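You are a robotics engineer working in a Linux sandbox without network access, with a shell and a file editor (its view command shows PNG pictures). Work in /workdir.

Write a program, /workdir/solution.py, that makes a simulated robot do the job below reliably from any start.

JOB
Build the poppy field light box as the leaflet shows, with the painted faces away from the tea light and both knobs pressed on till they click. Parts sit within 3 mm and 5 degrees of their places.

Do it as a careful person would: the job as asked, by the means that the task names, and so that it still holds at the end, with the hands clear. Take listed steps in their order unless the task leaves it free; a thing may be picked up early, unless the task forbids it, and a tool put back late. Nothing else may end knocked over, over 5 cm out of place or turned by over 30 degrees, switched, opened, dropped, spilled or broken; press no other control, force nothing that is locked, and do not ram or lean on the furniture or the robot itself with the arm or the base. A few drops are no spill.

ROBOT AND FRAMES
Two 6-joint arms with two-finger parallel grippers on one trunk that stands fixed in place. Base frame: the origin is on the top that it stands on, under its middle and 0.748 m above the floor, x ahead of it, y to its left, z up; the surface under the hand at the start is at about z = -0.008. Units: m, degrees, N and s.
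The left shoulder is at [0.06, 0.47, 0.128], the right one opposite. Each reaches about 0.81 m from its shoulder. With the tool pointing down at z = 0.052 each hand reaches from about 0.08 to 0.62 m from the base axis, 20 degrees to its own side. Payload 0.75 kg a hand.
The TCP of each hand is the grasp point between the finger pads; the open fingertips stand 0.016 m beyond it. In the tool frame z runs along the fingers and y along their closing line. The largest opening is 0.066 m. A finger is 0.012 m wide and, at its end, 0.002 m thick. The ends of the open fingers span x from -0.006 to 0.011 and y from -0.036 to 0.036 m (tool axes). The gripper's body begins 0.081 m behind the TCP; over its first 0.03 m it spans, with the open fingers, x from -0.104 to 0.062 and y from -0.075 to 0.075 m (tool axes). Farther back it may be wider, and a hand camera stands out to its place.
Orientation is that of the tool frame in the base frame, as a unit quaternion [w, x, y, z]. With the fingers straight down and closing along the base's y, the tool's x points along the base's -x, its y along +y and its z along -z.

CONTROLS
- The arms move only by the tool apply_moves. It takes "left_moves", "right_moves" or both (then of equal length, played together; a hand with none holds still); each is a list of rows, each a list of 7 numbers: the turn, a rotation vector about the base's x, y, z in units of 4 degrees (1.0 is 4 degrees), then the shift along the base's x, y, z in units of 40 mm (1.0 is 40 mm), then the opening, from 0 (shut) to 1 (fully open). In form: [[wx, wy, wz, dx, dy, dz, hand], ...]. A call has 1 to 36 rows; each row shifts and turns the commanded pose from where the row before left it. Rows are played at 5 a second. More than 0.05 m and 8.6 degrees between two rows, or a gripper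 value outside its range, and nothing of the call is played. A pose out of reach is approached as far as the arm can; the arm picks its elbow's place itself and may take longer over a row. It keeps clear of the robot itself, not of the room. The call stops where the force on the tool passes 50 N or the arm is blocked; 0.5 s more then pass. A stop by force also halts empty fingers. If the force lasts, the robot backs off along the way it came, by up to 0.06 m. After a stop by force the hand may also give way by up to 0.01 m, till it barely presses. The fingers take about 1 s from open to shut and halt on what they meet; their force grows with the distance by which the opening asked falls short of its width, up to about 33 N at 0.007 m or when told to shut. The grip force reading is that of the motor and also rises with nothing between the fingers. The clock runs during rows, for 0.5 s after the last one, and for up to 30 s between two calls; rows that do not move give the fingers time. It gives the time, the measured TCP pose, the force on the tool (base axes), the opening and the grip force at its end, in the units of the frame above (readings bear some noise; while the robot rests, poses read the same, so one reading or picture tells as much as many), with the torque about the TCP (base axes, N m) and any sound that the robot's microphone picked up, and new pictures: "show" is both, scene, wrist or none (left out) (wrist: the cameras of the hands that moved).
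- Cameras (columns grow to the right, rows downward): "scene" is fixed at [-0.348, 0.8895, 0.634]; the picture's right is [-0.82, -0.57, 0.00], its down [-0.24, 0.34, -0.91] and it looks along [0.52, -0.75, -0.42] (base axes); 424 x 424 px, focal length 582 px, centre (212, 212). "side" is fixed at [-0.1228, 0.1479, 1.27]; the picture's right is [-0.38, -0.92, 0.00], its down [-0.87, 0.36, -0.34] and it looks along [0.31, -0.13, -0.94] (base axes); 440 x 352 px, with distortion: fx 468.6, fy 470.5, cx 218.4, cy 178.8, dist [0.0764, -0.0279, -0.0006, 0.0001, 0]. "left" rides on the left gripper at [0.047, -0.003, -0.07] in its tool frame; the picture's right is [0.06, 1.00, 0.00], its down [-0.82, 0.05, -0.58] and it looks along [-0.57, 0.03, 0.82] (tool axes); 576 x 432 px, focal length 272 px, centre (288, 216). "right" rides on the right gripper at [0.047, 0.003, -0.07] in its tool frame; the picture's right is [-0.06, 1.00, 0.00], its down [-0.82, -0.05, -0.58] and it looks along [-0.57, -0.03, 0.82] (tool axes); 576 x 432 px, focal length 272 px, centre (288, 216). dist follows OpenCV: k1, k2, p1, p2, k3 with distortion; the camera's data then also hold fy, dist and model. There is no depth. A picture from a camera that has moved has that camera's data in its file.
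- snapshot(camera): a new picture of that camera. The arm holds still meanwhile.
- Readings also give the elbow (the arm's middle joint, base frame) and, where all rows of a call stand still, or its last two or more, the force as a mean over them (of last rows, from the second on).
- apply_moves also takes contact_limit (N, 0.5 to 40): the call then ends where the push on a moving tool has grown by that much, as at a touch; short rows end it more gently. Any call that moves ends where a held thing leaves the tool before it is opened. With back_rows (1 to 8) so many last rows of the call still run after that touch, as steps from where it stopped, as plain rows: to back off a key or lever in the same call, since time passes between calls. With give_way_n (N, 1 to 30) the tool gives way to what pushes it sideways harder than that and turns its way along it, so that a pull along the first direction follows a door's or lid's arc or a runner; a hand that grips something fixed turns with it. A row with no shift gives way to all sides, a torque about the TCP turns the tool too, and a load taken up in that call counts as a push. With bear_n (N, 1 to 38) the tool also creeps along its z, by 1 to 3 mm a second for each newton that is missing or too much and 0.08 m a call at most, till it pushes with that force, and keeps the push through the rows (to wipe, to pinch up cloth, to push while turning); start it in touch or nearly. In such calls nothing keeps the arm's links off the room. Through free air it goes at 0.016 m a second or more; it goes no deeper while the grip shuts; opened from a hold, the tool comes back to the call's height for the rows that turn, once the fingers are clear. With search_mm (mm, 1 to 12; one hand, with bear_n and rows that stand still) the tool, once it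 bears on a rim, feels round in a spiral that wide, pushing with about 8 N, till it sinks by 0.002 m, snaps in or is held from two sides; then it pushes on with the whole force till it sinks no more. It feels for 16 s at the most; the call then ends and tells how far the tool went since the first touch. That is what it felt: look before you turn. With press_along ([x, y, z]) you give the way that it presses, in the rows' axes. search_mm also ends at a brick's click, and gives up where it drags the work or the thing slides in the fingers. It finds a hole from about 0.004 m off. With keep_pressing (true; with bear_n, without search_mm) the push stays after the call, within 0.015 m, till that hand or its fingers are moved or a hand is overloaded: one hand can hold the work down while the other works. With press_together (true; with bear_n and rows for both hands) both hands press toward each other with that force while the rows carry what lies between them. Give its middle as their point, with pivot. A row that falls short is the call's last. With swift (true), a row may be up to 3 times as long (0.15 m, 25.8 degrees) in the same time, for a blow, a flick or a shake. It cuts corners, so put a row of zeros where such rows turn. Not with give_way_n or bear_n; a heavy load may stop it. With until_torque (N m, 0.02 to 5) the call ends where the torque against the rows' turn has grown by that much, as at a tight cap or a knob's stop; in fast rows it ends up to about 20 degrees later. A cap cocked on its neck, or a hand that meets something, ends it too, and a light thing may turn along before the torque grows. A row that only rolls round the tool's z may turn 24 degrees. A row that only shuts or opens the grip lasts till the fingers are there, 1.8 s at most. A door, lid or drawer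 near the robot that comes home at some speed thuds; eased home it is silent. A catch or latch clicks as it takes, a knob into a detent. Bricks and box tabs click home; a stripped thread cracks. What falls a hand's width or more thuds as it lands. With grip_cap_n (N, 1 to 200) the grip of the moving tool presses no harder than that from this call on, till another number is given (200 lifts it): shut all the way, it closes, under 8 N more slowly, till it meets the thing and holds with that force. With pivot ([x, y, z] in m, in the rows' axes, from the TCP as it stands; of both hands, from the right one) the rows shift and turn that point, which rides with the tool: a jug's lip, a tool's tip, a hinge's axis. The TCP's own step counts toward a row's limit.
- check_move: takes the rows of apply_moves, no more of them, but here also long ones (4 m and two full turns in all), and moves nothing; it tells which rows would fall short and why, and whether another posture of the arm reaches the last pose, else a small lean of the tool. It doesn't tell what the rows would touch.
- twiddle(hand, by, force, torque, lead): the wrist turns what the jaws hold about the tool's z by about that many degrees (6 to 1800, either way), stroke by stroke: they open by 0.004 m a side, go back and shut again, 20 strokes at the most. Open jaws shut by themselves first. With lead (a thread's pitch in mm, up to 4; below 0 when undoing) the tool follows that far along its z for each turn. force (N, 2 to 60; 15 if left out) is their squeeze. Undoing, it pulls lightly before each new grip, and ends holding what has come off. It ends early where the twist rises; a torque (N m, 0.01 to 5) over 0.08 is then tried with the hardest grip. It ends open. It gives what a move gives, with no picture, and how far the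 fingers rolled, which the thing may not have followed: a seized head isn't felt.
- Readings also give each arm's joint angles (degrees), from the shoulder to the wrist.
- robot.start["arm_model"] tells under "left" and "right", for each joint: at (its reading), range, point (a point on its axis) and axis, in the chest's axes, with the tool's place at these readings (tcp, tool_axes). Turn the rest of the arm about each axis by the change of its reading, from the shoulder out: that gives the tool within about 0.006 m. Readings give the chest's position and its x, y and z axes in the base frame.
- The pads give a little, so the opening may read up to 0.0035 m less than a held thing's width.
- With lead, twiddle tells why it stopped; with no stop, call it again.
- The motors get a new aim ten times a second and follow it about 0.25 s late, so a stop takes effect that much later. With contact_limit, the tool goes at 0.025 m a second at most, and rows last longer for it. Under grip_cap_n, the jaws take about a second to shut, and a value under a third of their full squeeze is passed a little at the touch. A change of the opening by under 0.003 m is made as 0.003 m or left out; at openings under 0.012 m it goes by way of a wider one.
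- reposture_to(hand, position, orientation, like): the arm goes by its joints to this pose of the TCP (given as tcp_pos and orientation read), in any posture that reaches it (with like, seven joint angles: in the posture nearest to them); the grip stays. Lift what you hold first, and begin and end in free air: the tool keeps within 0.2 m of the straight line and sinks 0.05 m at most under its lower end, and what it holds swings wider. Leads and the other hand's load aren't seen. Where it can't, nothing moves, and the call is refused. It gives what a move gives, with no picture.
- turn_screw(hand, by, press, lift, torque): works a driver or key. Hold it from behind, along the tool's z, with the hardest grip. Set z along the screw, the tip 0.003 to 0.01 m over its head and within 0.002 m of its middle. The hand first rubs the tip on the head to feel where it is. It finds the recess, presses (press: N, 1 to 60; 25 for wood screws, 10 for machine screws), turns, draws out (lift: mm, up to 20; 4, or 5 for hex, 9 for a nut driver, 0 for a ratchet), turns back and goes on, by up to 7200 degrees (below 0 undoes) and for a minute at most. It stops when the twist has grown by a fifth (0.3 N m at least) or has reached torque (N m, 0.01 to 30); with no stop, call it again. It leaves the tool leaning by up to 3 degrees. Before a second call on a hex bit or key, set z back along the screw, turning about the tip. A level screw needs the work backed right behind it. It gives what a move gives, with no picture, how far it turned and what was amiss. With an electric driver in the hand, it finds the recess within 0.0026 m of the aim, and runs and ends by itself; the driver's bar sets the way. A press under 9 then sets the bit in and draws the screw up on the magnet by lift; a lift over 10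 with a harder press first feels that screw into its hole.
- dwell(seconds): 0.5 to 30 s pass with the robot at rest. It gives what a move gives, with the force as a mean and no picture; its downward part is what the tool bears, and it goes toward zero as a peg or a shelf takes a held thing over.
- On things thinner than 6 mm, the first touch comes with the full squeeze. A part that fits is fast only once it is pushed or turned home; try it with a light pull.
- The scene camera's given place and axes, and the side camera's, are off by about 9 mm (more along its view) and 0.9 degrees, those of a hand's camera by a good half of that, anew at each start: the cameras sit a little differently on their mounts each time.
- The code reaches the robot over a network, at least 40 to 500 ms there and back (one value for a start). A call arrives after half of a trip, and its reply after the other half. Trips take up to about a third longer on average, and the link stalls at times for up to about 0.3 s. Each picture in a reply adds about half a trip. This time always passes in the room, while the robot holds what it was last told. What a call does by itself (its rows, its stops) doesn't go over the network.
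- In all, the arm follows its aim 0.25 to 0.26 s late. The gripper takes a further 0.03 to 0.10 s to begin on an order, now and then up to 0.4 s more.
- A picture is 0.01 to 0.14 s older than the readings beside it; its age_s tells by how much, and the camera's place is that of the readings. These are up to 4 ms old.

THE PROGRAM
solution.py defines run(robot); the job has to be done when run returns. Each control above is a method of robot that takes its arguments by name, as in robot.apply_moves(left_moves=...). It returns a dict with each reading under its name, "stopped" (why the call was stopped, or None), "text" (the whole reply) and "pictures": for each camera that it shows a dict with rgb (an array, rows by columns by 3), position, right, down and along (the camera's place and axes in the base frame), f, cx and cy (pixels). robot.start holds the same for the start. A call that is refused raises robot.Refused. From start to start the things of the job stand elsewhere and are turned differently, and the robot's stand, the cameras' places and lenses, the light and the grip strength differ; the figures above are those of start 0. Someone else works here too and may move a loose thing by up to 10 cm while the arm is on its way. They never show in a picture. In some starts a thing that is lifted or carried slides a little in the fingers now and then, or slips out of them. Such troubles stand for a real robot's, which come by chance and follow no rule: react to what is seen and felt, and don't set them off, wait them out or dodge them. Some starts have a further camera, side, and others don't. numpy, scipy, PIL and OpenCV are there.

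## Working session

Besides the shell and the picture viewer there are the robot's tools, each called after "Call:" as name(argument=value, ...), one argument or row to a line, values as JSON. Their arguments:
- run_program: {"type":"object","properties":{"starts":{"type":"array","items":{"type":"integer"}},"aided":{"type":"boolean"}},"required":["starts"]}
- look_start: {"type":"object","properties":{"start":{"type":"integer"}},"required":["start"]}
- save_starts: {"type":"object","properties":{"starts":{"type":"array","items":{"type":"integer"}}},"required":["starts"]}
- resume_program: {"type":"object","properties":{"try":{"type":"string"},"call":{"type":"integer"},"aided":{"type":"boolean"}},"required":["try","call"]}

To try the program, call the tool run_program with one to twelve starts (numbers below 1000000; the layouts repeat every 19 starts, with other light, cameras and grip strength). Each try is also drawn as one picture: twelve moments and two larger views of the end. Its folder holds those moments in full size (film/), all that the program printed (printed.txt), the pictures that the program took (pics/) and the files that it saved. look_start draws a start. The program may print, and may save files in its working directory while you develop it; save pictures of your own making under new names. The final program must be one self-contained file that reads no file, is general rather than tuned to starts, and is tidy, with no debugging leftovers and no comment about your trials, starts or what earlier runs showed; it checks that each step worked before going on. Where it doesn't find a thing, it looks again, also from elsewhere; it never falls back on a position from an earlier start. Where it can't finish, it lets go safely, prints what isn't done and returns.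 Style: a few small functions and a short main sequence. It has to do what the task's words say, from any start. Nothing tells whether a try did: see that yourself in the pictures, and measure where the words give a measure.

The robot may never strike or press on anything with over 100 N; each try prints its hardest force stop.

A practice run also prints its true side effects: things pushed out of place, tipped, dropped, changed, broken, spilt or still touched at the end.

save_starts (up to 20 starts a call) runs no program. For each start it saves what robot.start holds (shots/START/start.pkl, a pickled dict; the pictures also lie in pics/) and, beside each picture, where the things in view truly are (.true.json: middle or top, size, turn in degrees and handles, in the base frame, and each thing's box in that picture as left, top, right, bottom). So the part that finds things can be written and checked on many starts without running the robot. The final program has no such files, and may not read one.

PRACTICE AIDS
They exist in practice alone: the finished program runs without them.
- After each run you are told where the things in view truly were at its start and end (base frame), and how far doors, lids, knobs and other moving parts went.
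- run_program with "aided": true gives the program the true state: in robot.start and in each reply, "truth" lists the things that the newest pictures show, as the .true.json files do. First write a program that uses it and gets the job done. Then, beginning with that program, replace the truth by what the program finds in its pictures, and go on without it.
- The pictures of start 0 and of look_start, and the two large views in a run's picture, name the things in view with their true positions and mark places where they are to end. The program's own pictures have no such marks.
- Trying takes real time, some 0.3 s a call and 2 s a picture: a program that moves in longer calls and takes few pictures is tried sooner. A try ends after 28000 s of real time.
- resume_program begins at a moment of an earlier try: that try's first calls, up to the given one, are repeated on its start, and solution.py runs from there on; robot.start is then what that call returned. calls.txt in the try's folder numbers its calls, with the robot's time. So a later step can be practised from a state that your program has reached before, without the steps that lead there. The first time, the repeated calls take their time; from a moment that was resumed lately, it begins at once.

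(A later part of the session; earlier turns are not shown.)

```bash
cd /workdir && cat src/h_handle.py
```

```text
# ---------------------------------------------------------------- handling

def search(kit, body):
    """Finds a thing that is not where it was last seen: near that place, or else anywhere on the table."""
    last = (body if body.parent else kit.tray).middle()[:2]
    for centre, size in (last, 110), (last, 220), ((280, -220), 220), ((260, 0), 220), ((280, 220), 220):
        arm = kit.left if centre[1] > 60 else kit.right
        arm = arm.other() if arm.load else arm
        park(arm.other())
        if find(kit, arm, [body], centre, size, 3):
            return
    raise Trouble(f'the {body.name} was not found')


def confirm(kit, panel):
    """Views a leaning panel from several sides, since a neighbour's edges can pass for its own."""
    park(kit.right)
    for _ in range(3):
        view = look(kit.left, panel.middle(), lambda view: information(view, [panel]), elevations=(25, 55))
        panel.loosen(spread(0.5, 0.5))
        if not locate(panel, [view], need=0.72):
            panel.known = False
            raise Trouble(f'the {panel.name} was not found')


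def refit(kit, body, views, spreads):
    """Fits a body that may have moved a little or more; a wider spread is taken only if it matches better."""
    saved, fits = kit.save(), {}
    for doubt, covariance in zip((0, 0.05, 0.2), spreads):
        if max(fits, default=0) + doubt < 0.95:
            body.loosen(covariance)
            if locate(body, views):
                fits[body.match - doubt] = kit.save()
            kit.restore(saved)
    kit.restore(fits[max(fits)] if fits else saved)
    return bool(fits)


def check(kit, body, views):
    """Updates the pose of the base or of a board. If it has been moved, the step is given up."""
    shown = sum(len(view.edges_of(body)) for view in views) >= 40
    if shown and not refit(kit, body, views, [resting(body, 0.25, 0.4), resting(body, 2.5, 4)]):
        body.known = False
        spot(kit, body, views[0], body.middle()[:2], 110)
        raise Trouble(f'the {body.name} has moved')


def pick(kit, arm, part):
    """Takes a close look at the part, grips it and lifts it."""
    how, kit.worker = HANDLING[part.shape], arm
    park(arm.other())
    travel(arm, arm.solve(righting(part)[0] @ kit.grasp @ BACK), min(66, how.width + SLACK + 10))
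    view = snap(arm)
    if part.parent.shape:
        check(kit, part.parent, [view])
    part.loosen(resting(part, 4, 1.5) if part in kit.loose() else spread((2, 1, 1), 1))
    if not locate(part, [view]):
        part.known = False
        spot(kit, part, view, part.middle()[:2], 0)
        raise Trouble(f'the {part.name} has moved')
    tool, *stroke = righting(part) @ kit.grasp
    glide(arm, tool @ shift(z=-22), grip=how.width + SLACK)
    settle(arm, tool @ shift(z=-22), how.pinch[None, :3, 3], 1.8, 2)
    glide(arm, tool, 7)
    settle(arm, tool, how.pinch[None, :3, 3], 1.2, 3, (0.9, 0.9, 1.1 if part.shape is KNOB else 0.5))
    for tool in stroke:
        glide(arm, tool, 3, free=False)
    arm.squeeze(0, grip_cap_n=how.force)
    if not max(0.8, how.width - 4.5) < arm.opening < how.width + 2.5:
        part.known, part.fumbled = False, True
        let_go(arm, part)
        raise Trouble(f'the {part.name} was missed')
    part.local = inv(part.parent.pose()) @ righting(part)[-1]
    part.remember(part.parent, part.local)
    hold(kit, arm, part)
    glide(arm, shift(z=16) @ arm.tool.pose(), 4, free=False)
    rise(arm, CRUISE - part.pose()[2, 3])


def let_go(arm, part):
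    arm.load = None
    arm.squeeze(min(66, max(HANDLING[part.shape].width, arm.opening) + 7))
    glide(arm, arm.tool.pose() @ shift(z=-25), 6)
    rise(arm, 30)


def hold(kit, arm, part):
    """Hangs the part on the tool. The pads set it square to them, but not where it sits between them."""
    how, arm.load, part.fumbled = HANDLING[part.shape], part, False
    slid = twist_of(inv(how.pinch) @ part.pose_in(arm.tool) @ kit.grasp @ how.pinch) * np.r_[how.turns == 1, 1, 0, 1]
    held = how.pinch @ pose_of(slid) @ inv(kit.grasp @ how.pinch)
    part.hang(arm.tool, held, spread(np.maximum(2 * how.turns, (1, 2, 0.6)), (1.5, 0.6, 1.5), inv(held) @ how.pinch))


def sliding(part, degrees, mm):
    """The uncertainty of a held part: the pads leave it free to shift and turn between them."""
    how = HANDLING[part.shape]
    turns = 0.08 + degrees * np.maximum(how.turns, (degrees / 12, 0, 0))
    return spread(turns, (mm, 0.05, mm), inv(part.local) @ how.pinch)


def watch(kit, arm, part, place, heights):
    """Brings the other hand's camera to where it best sees the held part on its way down to the place."""
    postures = arm.solve(np.array(down(*heights)) @ place @ inv(part.local))
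    here, saved = arm.q, kit.save()
    part.loosen(sliding(part, 3, 3))
    kit.target.loosen(resting(kit.target, 1, 2))

    def merit(view):
        total = 0
        for arm.q in postures[[0, -1]]:
            total += information(view, [part, kit.target]) / 2
        arm.q = here
        return total

    arm.claims = list(postures)
    try:
        look(arm.other(), place[:3, 3] + (0, 0, heights[-1] / 2 + 15), merit, (170, 300), (8, 50), shoot=False)
    finally:
        arm.claims = []
        kit.restore(saved)


def measure(kit, arm, part, own=False):
    """Updates the poses of the held part and of its target, from the other hand's picture and maybe its own."""
    views = [snap(arm.other())]
    if own or len(views[0].edges_of(part)) < 15:
        views.append(snap(arm))
    check(kit, kit.target, views)
    if not refit(kit, part, views, [sliding(part, 0.7, 0.4), sliding(part, 2.5, 2), sliding(part, 10, 6)]):
        raise Trouble(f'the {part.name} is not seen in the hand')


def offset(part, place):
    """How far the part's foot is from the place, at the most: sideways and upwards."""
    how, pose = HANDLING[part.shape], part.pose()
    spin = heading(inv(place) @ pose)
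    pose = pose @ turn(Z, -spin if how.round else -180 * round(spin / 180) * how.symmetric)
    foot = part.shape.skin[part.shape.skin[:, 2] == 0]
    misses = carry(pose, foot) - carry(place, foot)
    return norm(misses[:, :2], axis=1).max(), misses[:, 2].max()


def align(arm, part, place, tolerance):
    """Brings the held part to a place in free air."""
    tool, reach = place @ inv(part.local), part.shape.skin[:, 0].max() * (not HANDLING[part.shape].round)
    if norm((tool - arm.tool.pose())[:3, 3]) > 8:
        glide(arm, tool, 8)
    settle(arm, tool, carry(part.local, np.array([(-reach, 0, 0), (reach, 0, 0)])), tolerance)


def lower(arm, part, place):
    """Eases the held part to a place where it may touch, making up for what it falls short. False if it catches."""
    extra = np.zeros(3)
    for _ in range(3):
        glide(arm, shift(*extra) @ place @ inv(part.local), 3.5, free=False)
        miss = (place - part.pose())[:3, 3]
        if miss[2] > -1.8 and norm(miss[:2]) < 2.2:
            break
        extra = extra + miss.clip(-1.2, 1.2) * (1, 1, 0.7)
    return miss[2] > -2.6 and norm(miss[:2]) < 2.8


def enter(kit, arm, part, parent, way):
    """Leads the held part along its way, given in the parent's frame. False as soon as it catches."""
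    align(arm, part, shift(z=2) @ parent.pose() @ way[0][0], 3)
    measure(kit, arm, part, own=True)
    align(arm, part, parent.pose() @ way[0][0], 0.75 if parent.shape else 2)
    for stage in way[1:]:
        places = parent.pose() @ stage
        if len(stage) > 2 and part.shape is WALL:
            for place in places:
                align(arm, part, place, 1.2)
        elif not all(lower(arm, part, place) for place in places) or part in kit.clicked:
            return part in kit.clicked
        measure(kit, arm, part)
        aside, above = offset(part, parent.pose() @ stage[-1])
        if aside > 2.5 or above > 4:
            return part in kit.clicked
    return True


def fit(kit, arm, part, parent, seat):
    """Lowers the held part into its seat, or onto a free spot, and lets go."""
    kit.target = parent if parent.shape else kit.base
    if parent in (kit.base, kit.rack):
        way = [[seat @ pose for pose in stage] for stage in HANDLING[part.shape].way]
    else:
        way = [[shift(z=z) @ seat] for z in (14, 0.3)]
    place, hover, drop = parent.pose() @ seat, way[0][0][2, 3] - seat[2, 3], way[-1][-1][2, 3] - seat[2, 3]
    heights = np.linspace(hover + 4, max(hover + 16, CRUISE - place[2, 3]), 12)
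    postures = arm.solve(np.array(down(*heights)) @ place @ inv(part.local))
    free = clearance(arm, np.nan_to_num(postures), arm.opening, alone=True) > 0
    top = (free & np.isfinite(strain(postures))).cumsum().argmax()
    travel(arm, postures[top])
    watch(kit, arm, part, place, np.linspace(drop, heights[top], 6))
    measure(kit, arm, part)
    align(arm, part, shift(z=heights[top]) @ parent.pose() @ seat, 4)
    part.remember(parent, seat)
    for _ in range(3):
        if enter(kit, arm, part, parent, way):
            break
        glide(arm, shift(z=hover + 3 - (part.pose()[2, 3] - place[2, 3])) @ arm.tool.pose(), 6, free=False)
        hold(kit, arm, part)
    else:
        raise Trouble(f'the {part.name} does not go in')
    part.hang(parent, seat, spread((2, 1, 1), (0.7, 0.7, 3)))
    if part in kit.loose():
        lay(kit, part)
    let_go(arm, part)


def touch(kit, part, pose):
    """Sets shut fingers where they would hold the part if it had this pose on the base. Returns their arm."""
    how = HANDLING[part.shape]
    costs = np.array([holds(arm, part, shift(z=8) @ kit.base.pose() @ pose, 30, -how.width) for arm in kit.arms])
    if not np.isfinite(costs.min()):
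        raise Trouble(f'no way to reach the {part.name}')
    hand, side, way = np.unravel_index(costs.argmin(), costs.shape)
    arm = kit.worker = kit.arms[hand]
    park(arm.other())
    travel(arm, arm.solve(shift(z=38) @ kit.base.pose() @ pose @ how.grasps[side, way]), 50)
    view = snap(arm)
    check(kit, kit.base, [view])
    locate(part, [view])
    tool = kit.base.pose() @ pose @ how.grasps[side, way]
    arm.squeeze(0)
    glide(arm, shift(z=8) @ tool, 8)
    settle(arm, shift(z=8) @ tool, how.pinch[None, :3, 3], 0.8)
    glide(arm, tool, 3, free=False)
    return arm


def press(kit, knob):
    """Pushes on the knob with shut fingertips, harder and harder till it clicks or they slide, and eases off."""
    arm = touch(kit, knob, shift(z=14) @ knob.local)
    start, height = arm.q, arm.tool.pose()[2, 3]
    for force in 12, 20, 28, 35, 42:
        if knob not in kit.clicked and arm.tool.pose()[2, 3] > height - 9:
            arm.push(start, knob.middle(), force)
    arm.push(arm.q, knob.middle(), 0)


def straighten(kit):
    """Strokes upright the panels that have come to lean in their grooves."""
    seats = {panel: panel.places['seat'][1] for panel in kit.panels}
    for arm in kit.arms * 5:
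        try:
            get_clear(kit, kit.worker)
            park(arm.other())
            for panel, seat in seats.items():
                panel.hang(kit.base, seat, spread((2.2, 0.1, 0.2), (0.5, 0.3, 0.3)))
            top = (kit.base.pose() @ (0, ROD_Y, WALL_TOP, 1))[:3]
            view = look(arm, top, lambda view: information(view, [kit.base, *seats]), (130, 220), (45, 88))
            check(kit, kit.base, [view])
            found = [panel for panel in seats if locate(panel, [view])]
            leans = {(inv(seats[panel]) @ panel.local @ (0, 0, 100, 1))[1]: panel for panel in found}
            lean = max(leans, key=abs, default=0)
            if 3.5 < abs(lean) < 10:
                seat, side = seats[leans[lean]], np.sign(lean)
                arm = touch(kit, leans[lean], seat @ shift(0, lean + 6 * side, 12.5))
                stroke = kit.base.pose()[:3, 1] * (-lean - 0.5 * side)
                glide(arm, shift(*stroke) @ arm.tool.pose(), 1.5, free=False)
            elif len(found) == len(seats) and abs(lean) < 10:
                return
        except Trouble:
            continue
    print('Not sure that all panels stand upright.')


def seated(kit, part, seat):
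    """Whether a part that has been let go is in its seat. In doubt, it is viewed from other sides."""
    views, seen = [snap(arm) for arm in kit.arms], 0
    for arm in [None] + kit.arms * 2:
        if arm:
            park(arm.other())
            views = [look(arm, part.middle(), lambda view: information(view, [part, kit.base]), (160, 280), (8, 70))]
        check(kit, kit.base, views)
        part.loosen(spread(1, 0.7))
        if sum(len(view.edges_of(part)) for view in views) > 25 and locate(part, views):
            seen += 1
            if max(offset(part, kit.base.pose() @ seat)) < (4 if HANDLING[part.shape].round else 2.3):
                return True
            if seen > 1:
                return False
    part.known = False
    raise Trouble(f'the {part.name} is not seen in its place')


def get_clear(kit, arm):
    """Notices a part that has slipped out of the hand, and raises the hand."""
    part = arm.load
    if part:
        arm.squeeze(0)
        if arm.opening < HANDLING[part.shape].width * 0.3:
            part.hang(kit.table, part.pose_in(kit.table), spread(1, 1))
            arm.load, part.known, part.fumbled = None, False, True
        else:
            hold(kit, arm, part)
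    rise(arm, CRUISE - (arm.load or arm.tool).pose()[2, 3])


def move(kit, part, seat):
    """Takes the part to its seat, or to a free spot."""
    if part.fumbled and part.shape is PANEL and part.local[2, 2] < 0.991:
        confirm(kit, part)
    arm, parent, place = plan(kit, part, seat)
    if not arm.load:
        pick(kit, arm, part)
    fit(kit, arm, part, parent, place)


def install(kit, part, seat):
    """Works on a part till it is seen in its seat and, if it is a knob, has clicked.

    After every third setback, a part that is still in the hand is put down to be gripped anew.
    """
    kit.part, why, setbacks = part, 'it does not sit right', 0
    for _ in range(15):
        try:
            get_clear(kit, kit.worker)
            for body in kit.base, kit.tray, kit.rack, part:
                if not body.known:
                    search(kit, body)
            if part.parent is not kit.base or not (seated(kit, part, seat) or part in kit.clicked):
                move(kit, part, None if kit.worker.load and setbacks % 3 == 0 else seat)
            elif part.shape is KNOB and part not in kit.clicked:
                press(kit, part)
            else:
                return
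        except SETBACKS as trouble:
            why, setbacks = trouble, setbacks + 1
    raise Trouble(f'the {part.name} is not fitted ({why}), nor are the parts after it')
```

```bash
cd /workdir && cat src/f_survey.py src/d_vision.py
```

```text
# ---------------------------------------------------------------- finding things

PAINTS = {'blue': (-0.22, -0.5), 'purple': (0.18, -0.47), 'yellow': (0.23, 0.78), 'red': (0.86, 0),
          'green': (-0.32, 0.31)}
BARE = 0.17, 0.26
LYING = shift(-12, 0, 8) @ turn(Y, 83.2)


class Kit(Scene):
    """The robot and the things of the job."""

    def __init__(self, robot):
        super().__init__()
        self.left, self.right = Arm(self, robot, 'left'), Arm(self, robot, 'right')
        self.base = Body(self, 'base', BASE)
        self.rack, self.leaflet = Body(self, 'panel rack', FULL_RACK), Body(self, 'leaflet', LEAFLET)
        self.light, self.roof = Body(self, 'tea light', LIGHT), Body(self, 'roof', ROOF)
        self.panels = [Body(self, 'panel', PANEL) for _ in SLOTS]
        self.walls = [Body(self, 'side wall', WALL) for _ in range(2)]
        self.knobs = [Body(self, 'knob', KNOB) for _ in range(2)]
        self.worker, self.grasp, self.target = self.right, None, self.base

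    def ground(self, point):
        """The height of the table, or of the parts board's floor, under a point."""
        over = self.tray.known and (abs(carry(inv(self.tray.local), np.array([point]))[0, :2]) < (113, 128)).all()
        return FLOOR if over else 0


def guesses_for(kit, body, centre, size):
    """The ways in which a thing may stand or lie in a region. A fumbled slab may lean where it was handled."""
    yaws = {BASE: range(0, 360, 20), LEAFLET: [-90], TRAY: [-100, -80], FULL_RACK: [-100, -80],
            LIGHT: [0], KNOB: [0]}.get(body.shape, range(0, 180, 20))
    small, askew = body.shape.skin is not None, body.fumbled
    if body.parent and not small:
        yaws = heading(body.local) + np.arange(-40, 41, 20)
    rests = [turn(Z, yaw) for yaw in yaws]
    if body.shape is KNOB:
        rests += [turn(Z, yaw) @ LYING for yaw in range(0, 360, 30)]
    guesses = [(*place, spread(1.5, 1.5)) for place in body.places.values()]
    if askew and body.shape in (PANEL, WALL):
        guesses += [(parent, local @ shift(z=9) @ turn(X, lean), spread((4, 1.5, 3), (4, 6, 4)))
                    for parent, local in body.places.values() for lean in range(-30, 31, 10)]
    return guesses + [(kit.table, shift(*place[:2], kit.ground(place) * small) @ rest,
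                       spread((9 * askew, 9 * askew, 9), (35, 35, 3 * askew), inv(rest) @ shift(z=rest[2, 3])))
                      for place in region(centre, size, 110) for rest in rests if body.shape is not PANEL]


def region(centre, size, step):
    return grid(*[(c - s / 2, c + s / 2) for c, s in zip(centre, np.ones(2) * size)], (0, 0), step)


def resting(body, degrees, mm):
    """The uncertainty of a thing that may have been pushed along the table. A fumbled part may also lie askew."""
    tilt, lift = degrees * body.fumbled, mm * body.fumbled
    return spread((tilt, tilt, degrees), (mm, mm, lift), inv(body.pose()) @ shift(*body.middle()))


def lay(kit, part):
    """Sets a loose part on what is under it, so that it goes along when that is moved."""
    pose = part.pose_in(kit.table)
    skin = carry(pose, part.shape.skin)
    foot = skin[skin[:, 2] < skin[:, 2].min() + 1.5].mean(0)
    ground = kit.ground(foot)
    lift = ground - FLOOR * (foot[2] > FLOOR / 2)
    under = kit.tray if ground else kit.table
    part.hang(under, kit.table.pose_in(under) @ shift(z=lift) @ pose, resting(part, 3, 2 + abs(lift) / 2))


def spot(kit, body, view, centre, size):
    """Searches one picture for a thing."""
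    saved = kit.save()
    found = locate(body, [view], guesses_for(kit, body, centre, size), body.shape.need + 0.07)
    if found and body in kit.loose():
        lay(kit, body)
        found = locate(body, [view])
    if not found:
        kit.restore(saved)
    return found


def track(kit, view, bodies):
    """Refits those of the things that the picture shows well. One that is not where it was counts as a change."""
    for body in bodies:
        if body in kit.loose():
            body.loosen(resting(body, 2, 1))
        shown = body.known and len(view.edges_of(body)) / body.shape.enough
        if shown > 0.6 and not locate(body, [view], need=0.56) and shown > 1.3:
            body.known = body not in kit.loose()
            kit.changes += body.known
            spot(kit, body, view, body.middle()[:2], 110)


def find(kit, arm, bodies, centre, size, looks=4):
    """Looks over a region, from a new side each time, till all these things are found."""
    cover, reach = region(centre, np.add(size, 100), 25) + (0, 0, 10), ((260, 380), (45, 85))
    if bodies == [kit.leaflet]:
        cover, reach = carry(shift(*centre) @ turn(Z, -90), LEAFLET.edges[:, :3] * 1.15), ((330, 450), (15, 50))
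    fresh = np.ones(len(cover))
    for _ in range(looks):
        view = look(arm, cover.mean(0), lambda view: 12 * fresh @ view.sees(cover) / fresh.sum(), *reach)
        fresh[view.sees(cover)] *= 0.4
        track(kit, view, [kit.base, kit.tray, kit.rack, *kit.loose()])
        for body in bodies:
            if not body.known:
                spot(kit, body, view, centre, size)
        if all(body.known for body in bodies):
            return True
    return False


def study(kit, arm, bodies):
    """One more picture, from where it tells most about these things and about the arm itself."""
    track(kit, look(arm, bodies[0].middle(), lambda view: information(view, bodies)), bodies)


def paint_costs(samples):
    """How unlike each paint each face is, under the colour cast that fits best; 9 where it is bare or unseen.

    Colours are compared by their log ratios of red to green and of green to blue.
    """
    tints = np.array([np.median(-np.diff(np.log(np.add(colours, 15))), 0) if len(colours) > 4 else (9, 9)
                      for colours in samples])
    casts = region((0, 0), 0.6, 0.05)[:, :2]
    misses = norm(tints[:, None] - casts[:, None, None] - [*PAINTS.values(), BARE], axis=3)
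    misses = misses[np.argmin(misses.min(2).clip(0, 0.4).sum(1) + norm(casts, axis=1))]
    return np.where(misses[:, :5] < np.minimum(misses[:, 5:], 0.5), misses[:, :5], 9).reshape(5, 2, 5)


def name_panels(kit):
    """Tells the panels apart by the paint on their top bars, and turns each one's -y to its painted face."""
    faces = {(panel, side): [] for panel in kit.panels for side in (-1, 1)}

    def shown(view, panel, side):
        bar = carry(panel.pose(), np.array([(x, 2.2 * side, 95.5) for x in range(-50, 51, 5)]))
        return bar[view.sees(bar) & (unit(view.camera.pose()[:3, 3] - bar) @ panel.pose()[:3, 1] * side > 0.3)]

    def merit(view):
        return sum(min(len(shown(view, *face)), 12) / (6 + len(colours)) * (1 if face[0] in unsure else 0.05)
                   for face, colours in faces.items())

    unsure = kit.panels
    for _ in range(7):
        view = look(kit.left, kit.rack.pose()[:3, 3] + (0, 0, 80), merit, (190, 290), (25, 60))
        track(kit, view, [kit.rack, kit.base])
        for panel in kit.panels:
            locate(panel, [view])
        for face, colours in faces.items():
            x, y = np.round(view.pixels(carry(inv(view.camera.pose()), shown(view, *face)))).astype(int).T
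            colours += list(view.rgb[y, x])
        costs = paint_costs(faces.values())
        rows, paints = linear_sum_assignment(costs.min(1))
        unsure = list(itertools.compress(kit.panels, costs.min(1)[rows, paints] > 1))
        if not unsure:
            for panel, paint, cost in zip(kit.panels, paints, costs):
                panel.name = list(PAINTS)[paint] + ' panel'
                panel.hang(kit.rack, panel.local @ turn(Z, 180 * cost[:, paint].argmin()), spread(0.3, 0.3))
                panel.remember(kit.rack, panel.local)
            kit.panels = [kit.panels[i] for i in np.argsort(paints)]
            return
    raise Trouble('the panels could not be told apart')


def calibrate(kit):
    """Finds the big things and views them from several sides. False if one of them did not stay put meanwhile."""
    changes = kit.changes
    for arm, bodies, centre, size, studies in (
            (kit.right, [kit.base], (240, 0), (110, 0), [[kit.base]]),
            (kit.right, [kit.tray], (290, -240), (100, 0), []),
            (kit.right, [*kit.walls, kit.roof], (290, -210), 110, [[kit.tray, kit.base]] * 2 + [[kit.base]]),
            (kit.left, [kit.rack], (280, 220), (100, 0), [[kit.rack, kit.base]] * 2 + [[kit.base]]),
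            (kit.right, [kit.leaflet], (440, 0), (70, 0), [[kit.base, kit.leaflet]])):
        park(arm.other())
        if not (find(kit, arm, bodies, centre, size) or find(kit, arm, bodies, centre, np.add(size, 110))):
            return False
        for group in studies:
            study(kit, arm, group)
        if kit.changes > changes:
            return False
    return True


def survey(kit):
    """Finds everything, calibrating both arms on the way."""
    kit.unseen = [[block((60, 520), (-420, 420), (0, 135)), block((400, 700), (-300, 300), (0, 270)),
                   block((550, 1500), (-900, 900), (0, 1500))]]
    for arm in kit.arms:
        arm.anchor(arm.q + (0, -8, 4, 0, 4, 0))
        park(arm)
    blank = kit.save()
    for _ in range(6):
        if calibrate(kit):
            break
        kit.restore(blank)
    else:
        raise Trouble('the base, the boards and the leaflet were not all found')
    kit.rack.shape = RACK
    for panel, y in zip(kit.panels, SLOTS):
        panel.hang(kit.rack, shift(0, y, FLOOR), spread(0.3, 0.3))
        panel.known = True
    find(kit, kit.right, [kit.roof, *kit.walls, kit.light, *kit.knobs], kit.tray.local[:2, 3], 110)
    park(kit.right)
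    name_panels(kit)
    park(kit.left)
    kit.unseen = []


# ---------------------------------------------------------------- vision

SURPRISE = 45


class View:
    """A picture of a hand camera, with maps of its edges and colours."""

    def __init__(self, arm, picture):
        self.arm, self.camera, self.focal, self.q = arm, arm.camera, picture['f'], arm.q
        self.centre = np.array([picture['cx'], picture['cy']]) - 0.5
        self.rgb = np.float32(picture['rgb'])
        self.size = np.array(self.rgb.shape[1::-1])
        self.cache = {}

    def vivid(self):
        """The same view with its colours brought out and its shadows toned down."""
        view, grey = copy.copy(self), self.rgb.mean(2, keepdims=True)
        view.rgb = np.maximum(0, 50 + grey / 2 + 3 * (self.rgb - grey))
        view.cache = {'brown': self.colour_map('brown')}
        return view

    def pixels(self, points):
        return points[..., :2] / np.maximum(points[..., 2:], 1) * self.focal + self.centre

    def edge_maps(self, blur):
        """For eight directions, how strongly an edge across that direction stands out."""
        if blur not in self.cache:
            soft = cv2.GaussianBlur(np.sqrt(self.rgb + 8) * 20, (0, 0), 0.8)
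            gx, gy = cv2.Sobel(soft, -1, 1, 0) / 8, cv2.Sobel(soft, -1, 0, 1) / 8
            xx, xy, yy = (gx * gx).sum(2), (gx * gy).sum(2), (gy * gy).sum(2)
            maps = []
            for angle in np.arange(8) * np.pi / 8:
                c, s = np.float32([np.cos(angle), np.sin(angle)])
                power = xx * c * c + 2 * xy * c * s + yy * s * s
                edge = power / (power + 30) * (power / (xx + yy + 0.01)) ** 5
                maps.append(cv2.GaussianBlur(cv2.dilate(edge, np.ones((int(blur) * 2 - 1,) * 2)), (0, 0), blur * 0.7))
            self.cache[blur] = np.array(maps) - 0.7 * cv2.blur(np.mean(maps, 0), (25, 25))
        return self.cache[blur]

    def colour_map(self, colour):
        if colour not in self.cache:
            r, g, b = cv2.split(cv2.GaussianBlur(self.rgb, (0, 0), 1) + 5)
            warm, red = (r - b) / (r + b), (r - g) / (r + g)
            red -= np.median(np.r_[0, red[(g > 50) & (abs(warm - 0.05) < 0.17) & (abs(red) < 0.12)]])
            test = {'wood': np.minimum((warm - 0.1) / 0.08, (r - 55) / 25),
                    'brown': np.min([(0.13 - abs(red - 0.18)) / 0.05, (warm - 0.02) / 0.05, (145 - g) / 35], 0),
                    'white': np.minimum((0.17 - abs(warm)) / 0.06, (g - 85) / 50)}[colour]
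            self.cache[colour] = np.clip(test, 0, 1)
        return self.cache[colour]

    def lookup(self, maps, pixels, *layer):
        x, y = np.moveaxis(np.clip(pixels + 0.5, 0, self.size - 1).astype(int), -1, 0)
        return maps[(*layer, y, x)] * ((pixels > 0) & (pixels < self.size - 1)).all(-1)

    def inside(self, points):
        pixels = self.pixels(points)
        return (points[:, 2] > 25) & (pixels > 5).all(1) & (pixels < self.size - 6).all(1)

    def sees(self, points, without=()):
        camera = self.camera.pose()
        seen = self.inside(carry(inv(camera), points))
        seen[seen] = ~hidden(points[seen], camera[:3, 3], screens(self.arm.scene, without))
        return seen

    def edges_of(self, body):
        rows = body.shape.outline(self.camera.pose_in(body)[:3, 3])
        return rows[self.sees(carry(body.pose(), rows[:, :3]))]

    def paint_of(self, body):
        """Points that should show the body's colour, and points around a knob that should not, with their weights."""
        core, middle = body.shape.core[self.sees(carry(body.pose(), body.shape.core), [body])], body.shape.middle
        halo = middle + 1.35 * (self.edges_of(body)[::2, :3] - middle) if body.shape is KNOB else core[:0]
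        counts = [len(core), len(halo)]
        return np.vstack([core, halo]), np.repeat((1, -1) / np.maximum(counts, 1), counts)

    def slopes(self, seen, rows):
        """Pixels and normals of edge samples, and their shift along the normal for each twist of the body."""
        points = carry(seen, rows[:, :3])
        pixels = self.pixels(points)
        normals = unit(self.pixels(points + 0.1 * rows[:, 3:] @ seen[:3, :3].T) - pixels)[:, ::-1] * (-1, 1)
        pull = np.c_[normals, -(normals * points[:, :2]).sum(1) / points[:, 2]] * self.focal / points[:, 2:]
        pull = pull @ seen[:3, :3]
        return pixels, normals, np.c_[np.cross(rows[:, :3], pull), pull]

    def twists(self, body):
        """From the filter's errors to the body's twist against this camera, in the body's frame."""
        return adjoint(inv(body.pose())) @ (body.jacobian() - self.camera.jacobian())

    def nearest_edges(self, pixels, normals, reach):
        """How far along each normal the picture has an edge, and how strong it is."""
        steps = np.arange(-reach - 1, reach + 1.01, 0.25)
        along = normals[:, ::-1] * (-1, 1)
        places = pixels[:, None, None] + steps[:, None, None] * normals[:, None, None]
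        places = np.float32(places + np.array([-1.5, -0.5, 0.5, 1.5])[:, None] * along[:, None, None])
        strips = cv2.remap(self.rgb, places.reshape(len(pixels), -1, 2), None, cv2.INTER_CUBIC,
                           borderMode=cv2.BORDER_REPLICATE).reshape(len(pixels), len(steps), 4, 3)
        profile, slant = strips.mean(2), (strips[:, :, 2:] - strips[:, :, :2]).mean(2) / 2
        rise = norm(profile[:, 5:] - profile[:, :-5], axis=2) / 1.25
        steps, level = (steps[5:] + steps[:-5]) / 2, np.sqrt(profile[:, 2:-3].mean(2).clip(0) / 100 + 0.15)
        before, peak, after = rise[:, :-2], rise[:, 1:-1], rise[:, 2:]
        sharp = (peak > after) & (peak >= before) & (peak > 2 * norm(slant[:, 3:-4], axis=2))
        strength = sharp * peak / level[:, 1:-1]
        best = (np.minimum(strength, 25) * np.exp(-(steps[1:-1] / reach) ** 2 * 1.5)).argmax(1)
        a, b, c, strength = (v[np.arange(len(best)), best] for v in (before, peak, after, strength))
        return steps[best + 1] + 0.125 * np.clip((a - c) / (a - 2 * b + c - 1e-6), -1, 1), strength


def screens(scene, without=()):
    return np.concatenate([scene.solids(without), *(arm.solids() for arm in scene.arms)])


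def snap(arm):
    """Takes a picture. What the filter has learnt of the arms' local error fades as they move."""
    scene = arm.scene
    for each in scene.arms:
        keep, slot = np.exp(-norm(each.q - each.looked_from) / 60), each.tool.slot
        scene.covariance[slot] *= keep
        scene.covariance[:, slot] *= keep
        each.tool.loosen((1 - keep ** 2) * WOBBLE)
        each.tool.local, each.looked_from = pose_of(keep * twist_of(each.tool.local)), each.q
    reply = arm.robot.snapshot(camera=arm.side)
    scene.listen(reply)
    return View(arm, reply['pictures'][arm.side])


def information(view, bodies):
    """How much a picture from the camera's present place would tell about the bodies."""
    rows = [view.slopes(body.pose_in(view.camera), view.edges_of(body))[2] @ view.twists(body) for body in bodies]
    rows = np.vstack([slopes / max(1, len(slopes) / 100) ** 0.25 for slopes in rows])
    return np.linalg.slogdet(np.eye(rows.shape[1]) + rows.T @ rows @ view.arm.scene.covariance)[1]


def rough_fits(body, views, colour):
    """Samples the filter's uncertainty and climbs on the edge maps. Returns the two best (score, correction)."""
    covariance, parts = body.scene.covariance, []
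    for view in views:
        rows = view.edges_of(body)
        if len(rows) > 5:
            rows, seen = rows[::len(rows) // 130 + 1], body.pose_in(view.camera)
            _, normals, slopes = view.slopes(seen, rows)
            parts.append((view, seen, rows[:, :3], normals, slopes, view.twists(body), view.paint_of(body)))
    if not parts:
        return []
    values, vectors = np.linalg.eigh(covariance)
    root = vectors * np.sqrt(values.clip(0))
    moves = np.vstack([slopes @ twists @ root for *_, slopes, twists, _ in parts])
    pixels, axes = np.linalg.svd(moves / np.sqrt(len(moves)), full_matrices=False)[1:]
    axes, pixels = root @ axes[pixels > 0.15].T, pixels[pixels > 0.15]
    taken = body.scene.solids([body, body.scene.tray]) if body in body.scene.loose() else []

    def score(samples, blur):
        total = -0.006 * (samples ** 2).sum(1)
        for view, seen, points, normals, _, twists, (paint, shares) in parts:
            poses = seen @ pose_of(samples @ (twists @ axes).T)
            layer = np.round(np.arctan2(normals[:, 1], normals[:, 0]) * 8 / np.pi).astype(int) % 8
            value = view.lookup(view.edge_maps(blur), view.pixels(carry(poses, points)), layer).mean(1)
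            if colour and len(paint):
                value += 0.3 * (view.lookup(view.colour_map(colour), view.pixels(carry(poses, paint))) @ shares - 1)
            if len(taken):
                value -= distance(carry(view.camera.pose() @ poses, body.shape.middle[None]), taken)[:, 0] < 6
            total += value * len(points) / len(moves)
        return total

    count = int(np.clip(10 * np.prod(np.maximum(1, pixels / 1.2)), 60, 6000))
    samples = 1.2 * RNG.standard_normal((count, len(pixels)))
    samples[0] = 0
    values = np.concatenate([score(chunk, 3) for chunk in np.array_split(samples, len(samples) // 2000 + 1)])
    for keep, step, blur in (60, 4, 3), (40, 2.5, 3), (30, 2, 2), (20, 1.5, 2), (12, 1, 1), (8, 0.7, 1), (6, 0.4, 1):
        samples = samples[np.argsort(-values)[:keep]]
        jitter = RNG.standard_normal((len(samples), 14, len(pixels))) * np.minimum(0.6, 0.7 * step / pixels)
        jitter[:, 0] = 0
        trials = samples[:, None] + jitter
        values = score(np.concatenate(trials), blur).reshape(len(samples), -1)
        samples, values = trials[np.arange(len(samples)), values.argmax(1)], values.max(1)
    best = []
    for i in np.argsort(-values):
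        if all(norm((samples[i] - samples[j]) * pixels) > 1.5 for j in best):
            best.append(i)
    return [(values[i], axes @ samples[i]) for i in best[:2]]


def fine_fit(body, views, colour, error):
    """An iterated filter update from a rough correction. Returns how well the body then matches, 0 to 1."""
    scene = body.scene
    scene.correct(error)
    prior, one = scene.covariance, np.eye(len(error))
    for reach in (3, 2, 2, 1.5):
        slopes, gaps, weights = [], [], []
        for view in views:
            rows = view.edges_of(body)
            if len(rows):
                pixels, normals, slope = view.slopes(body.pose_in(view.camera), rows)
                gap, strength = view.nearest_edges(pixels, normals, reach)
                slopes.append(slope @ view.twists(body))
                gaps.append(gap)
                weights.append(np.clip((strength - 3) / 12, 0, 1) / (0.3 + (0.35 * norm(slope[:, 3:], axis=1)) ** 2))
        if sum(map(len, gaps)) < 8:
            return 0
        slopes, gaps, weights, before = np.vstack(slopes), np.concatenate(gaps), np.concatenate(weights), error
        for _ in range(4):
            misses = gaps - slopes @ (error - before)
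            weighted = slopes.T * weights / (1 + (misses / (0.3 * reach)) ** 2) / max(1, len(gaps) / 100) ** 0.5
            gain = prior @ inv(one + weighted @ slopes @ prior)
            error = gain @ weighted @ (gaps + slopes @ before)
        scene.correct(error - before)
    scene.covariance = (gain + gain.T) / 2
    match = np.mean((weights > 0) / (1 + (misses / 0.9) ** 4))
    for view in views * bool(colour):
        paint, shares = view.paint_of(body)
        hits = view.lookup(view.colour_map(colour), view.pixels(carry(body.pose_in(view.camera), paint)))
        match *= np.clip(hits @ shares / 0.5, 0, 1) if (shares > 0).sum() > 3 else 0.8
    surprise = error @ weighted @ (gaps - slopes @ (error - before))
    return match * SURPRISE / max(surprise, SURPRISE)


def locate(body, views, guesses=(), need=None):
    """Fits a body where it is expected, or else around each guess (parent, pose, covariance). True if it is there."""
    scene = body.scene
    saved, fits = scene.save(), []
    if body.shape is KNOB and (guesses or body in scene.loose()):
        views = [view.vivid() for view in views]
    for guess in guesses or [None]:
        body.known = True
        if guess:
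            body.hang(*guess)
        colour = (guess or body in scene.loose()) and body.shape.colour
        fits += [(value, colour, error, scene.save()) for value, error in rough_fits(body, views, colour)]
    best, body.match = saved, 0
    fits.sort(key=lambda fit: -fit[0])
    for value, colour, error, state in fits[:4]:
        if value > fits[0][0] - 0.08:
            scene.restore(state)
            match = fine_fit(body, views, colour, error)
            if guesses:
                match *= min(1, len(views[0].edges_of(body)) / body.shape.enough)
            if match > body.match:
                best, body.match = scene.save(), match
    found = body.match > (need or body.shape.need)
    scene.restore(best if found else saved)
    return found
```

```bash
cd /workdir && ls runs/043_start392027 | head; wc -l runs/043_start392027/calls.txt; sed -n 385,440p runs/043_start392027/calls.txt | cut -c1-260; echo ...; tail -30 runs/043_start392027/calls.txt | cut -c1-260
```

```text
calls.txt
film
film.png
pics
printed.txt
solution.py
651 runs/043_start392027/calls.txt
385 1115.0 s apply_moves
386 1117.0 s apply_moves
387 1119.0 s apply_moves
388 1121.2 s apply_moves
389 1125.0 s apply_moves
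390 1133.4 s apply_moves
391 1138.1 s apply_moves
392 1145.5 s apply_moves
393 1146.1 s snapshot
394 1148.6 s apply_moves
395 1150.2 s apply_moves
396 1156.8 s apply_moves
397 1161.1 s apply_moves
398 1161.5 s snapshot
399 1166.8 s apply_moves
400 1167.3 s snapshot
401 1177.9 s apply_moves
402 1179.4 s apply_moves
403 1179.9 s snapshot
404 1191.4 s apply_moves
405 1191.9 s snapshot
406 1205.4 s apply_moves
407 1205.9 s snapshot
408 1214.8 s apply_moves
409 1215.3 s snapshot
410 1228.8 s apply_moves
411 1230.8 s apply_moves
412 1231.3 s snapshot
413 1242.8 s apply_moves
414 1243.2 s snapshot
415 1251.9 s apply_moves
416 1252.4 s snapshot
417 1263.5 s apply_moves
418 1264.1 s snapshot
419 1275.4 s apply_moves
420 1275.9 s snapshot
421 1288.3 s apply_moves
422 1289.0 s snapshot
423 1301.1 s apply_moves
424 1304.9 s apply_moves
425 1312.2 s apply_moves
426 1312.8 s snapshot
427 1326.0 s apply_moves
428 1326.5 s snapshot
429 1337.8 s apply_moves
430 1338.3 s snapshot
431 1344.2 s apply_moves
432 1344.8 s snapshot
433 1354.4 s apply_moves
434 1354.9 s snapshot
435 1363.2 s apply_moves
436 1363.7 s snapshot
437 1370.7 s apply_moves
438 1371.2 s snapshot
439 1376.3 s apply_moves
440 1376.9 s snapshot
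...
622 2307.5 s apply_moves
623 2308.1 s snapshot
624 2323.0 s apply_moves
625 2323.6 s snapshot
626 2329.9 s apply_moves
627 2330.3 s snapshot
628 2336.3 s apply_moves
629 2336.8 s snapshot
630 2344.0 s apply_moves
631 2344.6 s snapshot
632 2354.4 s apply_moves
633 2354.8 s snapshot
634 2369.1 s apply_moves
635 2374.9 s apply_moves
636 2375.3 s snapshot
637 2386.7 s apply_moves
638 2387.1 s snapshot
639 2398.0 s apply_moves
640 2398.6 s snapshot
641 2411.8 s apply_moves
642 2412.3 s snapshot
643 2427.6 s apply_moves
644 2429.7 s apply_moves
645 2430.2 s snapshot
646 2443.2 s apply_moves
647 2443.7 s snapshot
648 2457.2 s apply_moves
649 2460.0 s apply_moves
650 2460.6 s snapshot
651 2468.8 s apply_moves
```

```bash
cd /workdir && cat dev/sol_wrap.py dev/wrap.py; cat dev/mkstate.py; cat dev/sub.py
```

```text
import os, sys
os.environ['OMP_NUM_THREADS']=os.environ['OPENBLAS_NUM_THREADS']='1'
sys.path.insert(0,'/workdir/dev')
import wrap
def run(robot): wrap.main(robot)
"""dev wrapper: logs calls and the state at each picture"""
import sys,time,pickle,traceback,importlib,os
sys.path.insert(0,'/workdir/dev')
import numpy as np, prog, dbg
from prog import *
T0=time.time(); C0=time.process_time()
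class Log:
    def __init__(s,robot): s._r=robot; s.start=robot.start; s.Refused=robot.Refused; s.n=0; s.clock=0; s.pics=0
    def __getattr__(s,name):
        if name.startswith('_'): raise AttributeError(name)
        f=getattr(s._r,name)
        def g(**kw):
            o=f(**kw); s.n+=1; s.clock=o.get('clock',s.clock); s.pics+=name=='snapshot'
            extra=[l for l in o['text'].split('\n') if l and not l.startswith(('left_','right_','left joints','right joints','clock','chest','hardest','stops so','head pan'))] if name!='snapshot' else []
            if extra: out('   !',s.n,extra)
            if name=='snapshot': watch_truth(o)
            if s.n>1300: raise RuntimeError('too long')
            CALLS.append((s.n,name,kw,{k:v for k,v in o.items() if k!='pictures'})); return o
        return g
CALLS=[]; R=None; F=None; EV=[0]
def out(*a,show=False):
    print(*a,file=F,flush=True)
    if show: print(*a)
class Pk(pickle.Pickler):
    def persistent_id(s,o):
        if isinstance(o,Log): return 'robot'
        if isinstance(o,Shape): return next(k for k,v in vars(prog).items() if v is o)
class Un(pickle.Unpickler):
    robot=None
    def persistent_load(s,k): return s.robot if k=='robot' else getattr(prog,k)
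def dump(fn,o):
    with open(fn,'wb') as f: Pk(f).dump(o)
def load(fn,robot=None):
    u=Un(open(fn,'rb')); u.robot=robot; return u.load()
prog.View.__getstate__=lambda s:{**s.__dict__,'cache':{},'rgb':s.rgb.astype(np.uint8)}
prog.View.__setstate__=lambda s,d:s.__dict__.update(d,rgb=np.float32(d['rgb']))
prog.Body.fumbled=False
def hook(name,after=None,before=None):
    f=getattr(prog,name)
    def g(*a,**k):
        x=before(*a,**k) if before else None
        r=f(*a,**k)
        if after: after(r,x,*a,**k)
        return r
    setattr(prog,name,g)
def b_locate(body,views,guesses=(),*a,**k):
    EV[0]+=1; dump(f'ev{EV[0]:03d}.pkl',(body,views,guesses,a,k)); return time.process_time()
def a_locate(r,t,body,views,guesses=None,*a,**k):
    out(f'  ev{EV[0]:03d} c{R.n}','+'.join(v.arm.side[0] for v in views),'G%d'%len(guesses) if guesses else '','ok ' if r else 'BAD',dbg.say(body,body.parent),'on',body.parent and body.parent.name,'n',[len(v.edges_of(body)) for v in views],f'S{getattr(body,"surprise",0):.0f} {time.process_time()-t:.1f}s')
def setup(robot):
    global R,F
    R=Log(robot); F=open('dev.txt','w')
    hook('locate',a_locate,b_locate)
    hook('settle',lambda r,n,*a,**k: out(f'  settle {r:.2f} in {R.n-n}'),lambda *a,**k:R.n)
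    hook('travel',lambda r,x,arm,goal,*a,**k: out(f'  travel c{R.n}',arm.side,arm.q.round(0),'err',(arm.q-goal).round(1)))
    ini=Trouble.__init__
    Trouble.__init__=lambda s,m:(out('  TROUBLE',R.n,m),ini(s,m))[0]
    return R
def finish():
    pickle.dump(CALLS,open('calls.pkl','wb')); out(f'calls {R.n} pics {R.pics} sim {R.clock:.0f} real {time.time()-T0:.0f} cpu {time.process_time()-C0:.0f}',show=True)
SEEN={}
def watch_truth(o):
    ts=o.get('truth') or []
    for t in ts:
        c=np.array(t['centre'])*1000; old=SEEN.setdefault(t['name'],[]); two=any(k in t['name'] for k in('knob','side wall'))
        if any(norm(c-p)<1.6 for p in old): continue
        held=KIT and KIT[0].part and KIT[0].worker.load and KEY.get(KIT[0].part.name,'#') in t['name']
        if held: continue
        if len(old)>two: out(f'  MOVED c{R.n}',t['name'][:14],(c-min(old,key=lambda p:norm(c-p))).round(0),'at',c.round(0),'yaw',t.get('yaw'),'tilt',t.get('tilt'))
        if two: old.append(c)
        else: old[:]=[c]
KIT=[]
KEY={'base':'grooved','tea light':'tea light','roof':'roof','side wall':'side wall','knob':'knob','blue panel':'blue sky','purple panel':'purple hill','yellow panel':'wheat','red panel':'poppy p','green panel':'grass'}
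def verdict(kit):
    ts=R.snapshot(camera='scene').get('truth') or []
    try: ts=ts+(R.snapshot(camera='side').get('truth') or [])
    except Exception: pass
    b=[t for t in ts if 'grooved' in t['name']]
    if not b: return
    B=shift(*np.array(b[0]['centre'])*1000-(0,0,63))@turn(Z,b[0]['yaw']); s=''
    for part,seat in steps(kit):
        want=carry(seat,part.shape.middle[None])[0]+(0,0,9*(part is kit.roof))
        c=[(carry(inv(B),np.array([t['centre']])*1000)[0]-want,t) for t in ts if KEY.get(part.name,'#') in t['name']]
        if not c: s+=part.name[:2]+'? '; continue
        d,t=min(c,key=lambda c:norm(c[0])); s+=f"{part.name[:2]}{norm(d):.1f}"+(f"/{t['tilt']:.0f}" if t['tilt']>0.9 else '')+' '; out('  VERDICT',part.name,d.round(1),t['yaw']-b[0]['yaw'],t['tilt'])
    out('RESULT',s,'clicks',len(kit.clicked),show=True)
def main(robot):
    import json
    cfg=json.load(open('/workdir/dev/cfg.json'))
    R=setup(robot)
    def lo(r,x,arm,part,place,tol=None):
        d=inv(place)@part.pose(); out(f' lower c{R.n} z{(inv(arm.scene.base.pose())@place)[2,3]:.1f} err',d[:3,3].round(1),np.degrees(twist_of(d)[:3]).round(1))
    hook('lower',lambda r,n,*a:(lo(r,n,*a),out(f' NUDGE {R.n-n} {r}') if R.n-n>1 else 0),lambda *a:R.n); hook('align',lo)
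    hook('touch',lambda r,x,kit,part,pose: out(' TOUCH',part.name))
    hook('offset',lambda r,x,part,place: out(f' OFFSET c{R.n} {part.name} aside {r[0]:.1f} above {r[1]:.1f}'))
    hook('press',lambda r,x,kit,part: out(f' PRESS {R.n-x-1} {part in kit.clicked}'),lambda *a:R.n)
    hook('enter',lambda r,x,*a: r or out(' RETRY'))
    def pl(r,x,kit,part,seat):
        arm,par,p=r; out(f'PLAN c{R.n}',part.name,arm.side,'tilt %.0f/%.0f'%tuple(np.degrees(np.arccos(-.99999*(q@kit.grasp)[2,2])) for q in (part.pose(),par.pose()@p)),par.name,p[:3,3].round())
    hook('plan',pl)
    def me(r,x,kit,arm,part,*a,**k):
        out(f' measure c{R.n} in base',part.pose_in(kit.base)[:3,3].round(1),'in tool',part.local[:3,3].round(1))
        ts=CALLS[-1][3].get('truth') or []; g=lambda b:[min(c,key=lambda c:norm(c-b.middle()))-b.middle() for c in [[np.array(t['centre'])*1000 for t in ts if KEY[b.name] in t['name']]] if c]
        if g(part) and g(kit.base): out(' BIAS',part.name.split()[-1],int(bool(k)),*((g(part)[0]-g(kit.base)[0])@kit.base.pose()[:3,:3]).round(1))
    hook('measure',me)
    sq=Arm.squeeze
    def squeeze(s,grip,**k):
        sq(s,grip,**k); out(f' squeeze c{R.n} {grip:.0f} -> {s.opening:.1f} F',CALLS[-1][3][s.side+'_finger_force'])
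    Arm.squeeze=squeeze
    kit=None
    try:
        if cfg.get('state'):
            kit,done,start=load(cfg['state'],R); now=R.start; R.start=start; R.n=int(cfg['state'].split('state')[-1][:-4]); KIT.append(kit)
            if cfg.get('foreign'):
                for a in kit.arms: a.read(now); a.grip=a.opening; a.anchor(a.q+(0,-2,0,0,0,0))
        else:
            kit=Kit(R); done=0; KIT.append(kit)
            prog.survey(kit)
            for b in kit.things(): out(dbg.say(b))
            for a in kit.arms: out(a.local,a.drift)
            kit.todo=list(steps(kit))
        for i in range(done,cfg.get('upto',99)):
            dump(f'state{R.n}.pkl',(kit,i,R.start))
            if i>=len(kit.todo): break
            out(f'STEP {i} c{R.n}',kit.todo[i][0].name)
            if i==8: prog.straighten(kit); out('LEANS',[round((inv(p.places['seat'][1])@p.local@(0,0,100,1))[1]) for p in kit.panels])
            prog.install(kit,*kit.todo[i])
        kit.light.loosen(spread(6,2)); out(f'RECHECK c{R.n}'); prog.install(kit,*kit.todo[0])
        out('END')
    except Exception: out(traceback.format_exc()); print(traceback.format_exc()[-200:])
    try:
        if 'upto' not in cfg: prog.withdraw(kit)
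        verdict(kit)
    except Exception: out(traceback.format_exc()); print(traceback.format_exc()[-200:])
    finish()
"""mkstate.py RUN EV STATE CALL: a state file from the kit in an ev file"""
import sys,wrap,types
run,ev,st,call=sys.argv[1:5]; D=f'/workdir/runs/{run}/'
R=wrap.Log(types.SimpleNamespace(start=None,Refused=None))
_,i,start=wrap.load(D+f'state{st}.pkl',R)
kit=wrap.load(D+f'ev{int(ev):03d}.pkl',R)[0].scene
wrap.dump(f'/workdir/dev/state{call}.pkl',(kit,i,start)); print(i,kit.worker.side,kit.worker.load and kit.worker.load.name)
def sub(fn, a, b, n=1):
    fn='/workdir/'+fn; s=open(fn).read(); assert s.count(a)>=1, (fn,a); open(fn,'w').write(s.replace(a,b) if n==0 else s.replace(a,b,n))
def swap(fn, start, end, new):
    fn='/workdir/'+fn; s=open(fn).read(); a=s.index(start); b=s.index(end,a+1) if end else len(s); open(fn,'w').write(s[:a]+new+s[b:])
```

View /workdir/runs/043_start226828/film.png

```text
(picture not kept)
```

```bash
cd /workdir && ls runs/043_start226828/pics | grep png | tr '\n' ' '; echo; ls runs/043_start192441/pics | grep png | tr '\n' ' '; echo; tail -22 runs/043_start192441/calls.txt | tr '\n' ';'; cat dev/m2.py
```

```text
000_left.png 000_right.png 000_scene.png 000_side.png 009_right.png 013_right.png 016_right.png 019_right.png 023_right.png 026_right.png 031_right.png 037_left.png 040_left.png 044_left.png 050_left.png 055_right.png 058_right.png 060_right.png 064_left.png 068_right.png 080_left.png 083_left.png 084_right.png 090_left.png 096_left.png 097_right.png 102_left.png 115_right.png 117_right.png 118_left.png 125_right.png 130_left.png 131_right.png 136_left.png 148_right.png 150_right.png 151_left.png 163_right.png 167_left.png 168_right.png 175_left.png 188_right.png 190_right.png 192_right.png 196_left.png 198_left.png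 201_left.png 203_left.png 205_left.png 208_left.png 211_left.png 213_left.png 215_left.png 219_left.png 222_left.png 224_left.png 226_left.png 228_left.png 231_left.png 233_left.png 236_left.png 238_left.png 241_left.png 244_left.png 247_left.png 250_left.png 252_left.png 256_left.png 259_left.png 261_left.png 263_left.png 266_left.png 268_left.png 271_left.png 273_left.png 276_left.png 279_left.png 282_left.png 286_left.png 289_left.png 
000_left.png 000_right.png 000_scene.png 000_side.png 008_right.png 011_right.png 013_right.png 016_right.png 019_right.png 022_right.png 026_right.png 034_left.png 037_left.png 041_left.png 045_left.png 052_right.png 055_right.png 057_right.png 062_left.png 067_right.png 080_left.png 082_left.png 083_right.png 094_left.png 100_left.png 101_right.png 106_left.png 117_right.png 119_right.png 120_left.png 130_right.png 134_left.png 135_right.png 139_left.png 141_left.png 143_left.png 147_left.png 149_left.png 151_left.png 153_left.png 155_left.png 157_left.png 160_left.png 162_left.png 164_left.png 166_left.png 168_left.png 170_left.png 173_left.png 175_left.png 
123 376.6 s snapshot;124 378.6 s apply_moves;125 378.8 s snapshot;126 382.7 s apply_moves;127 382.9 s snapshot;128 388.6 s apply_moves;129 388.7 s snapshot;130 394.7 s apply_moves;131 394.8 s snapshot;132 396.9 s apply_moves;133 397.1 s snapshot;134 400.6 s apply_moves;135 400.7 s snapshot;136 404.4 s apply_moves;137 404.5 s snapshot;138 406.9 s apply_moves;139 407.0 s snapshot;140 410.4 s apply_moves;141 410.5 s snapshot;142 417.4 s apply_moves;143 417.6 s snapshot;144 422.7 s apply_moves;import sys,cv2,numpy as np
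# usage: m2.py out cols scale rot files...
out,cols,sc,rot=sys.argv[1],int(sys.argv[2]),float(sys.argv[3]),int(sys.argv[4]); ims=[]
for f in sys.argv[5:]:
    im=cv2.imread(f)
    if rot: im=im[::-1,::-1]
    im=cv2.resize(im,None,fx=sc,fy=sc,interpolation=cv2.INTER_CUBIC if sc>1 else cv2.INTER_AREA)
    cv2.putText(im,f.split('/')[-1][:-4],(3,14),0,0.5,(0,255,255),1); ims.append(im)
H=max(i.shape[0] for i in ims); W=max(i.shape[1] for i in ims)
ims=[np.pad(i,((0,H-i.shape[0]),(0,W-i.shape[1]),(0,0))) for i in ims]
while len(ims)%cols: ims.append(np.zeros_like(ims[0]))
cv2.imwrite(out,np.vstack([np.hstack(ims[i:i+cols]) for i in range(0,len(ims),cols)]))
```

```bash
cd /workdir; P=runs/043_start226828/pics; python dev/m2.py /tmp/a.png 3 0.8 0 $P/175_left.png $P/188_right.png $P/190_right.png $P/192_right.png $P/196_left.png $P/198_left.png; sed -n 140,170p runs/043_start226828/calls.txt | tr '\n' ';'; P=runs/043_start192441/pics; python dev/m2.py /tmp/b.png 3 0.8 0 $P/106_left.png $P/139_left.png $P/141_left.png $P/143_left.png $P/147_left.png $P/149_left.png
```

```text
140 455.6 s apply_moves;141 461.2 s apply_moves;142 461.5 s snapshot;143 463.3 s apply_moves;144 465.0 s apply_moves;145 466.6 s apply_moves;146 468.6 s apply_moves;147 472.1 s apply_moves;148 480.3 s apply_moves;149 484.1 s apply_moves;150 485.5 s apply_moves;151 493.3 s apply_moves;152 500.7 s apply_moves;153 500.9 s snapshot;154 507.1 s apply_moves;155 507.4 s snapshot;156 510.5 s apply_moves;157 510.7 s snapshot;158 519.5 s apply_moves;159 527.8 s apply_moves;160 528.0 s snapshot;161 532.9 s apply_moves;162 533.1 s snapshot;163 541.9 s apply_moves;164 544.4 s apply_moves;165 544.7 s snapshot;166 549.5 s apply_moves;167 549.8 s snapshot;168 555.2 s apply_moves;169 555.5 s snapshot;170 557.7 s apply_moves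;
```

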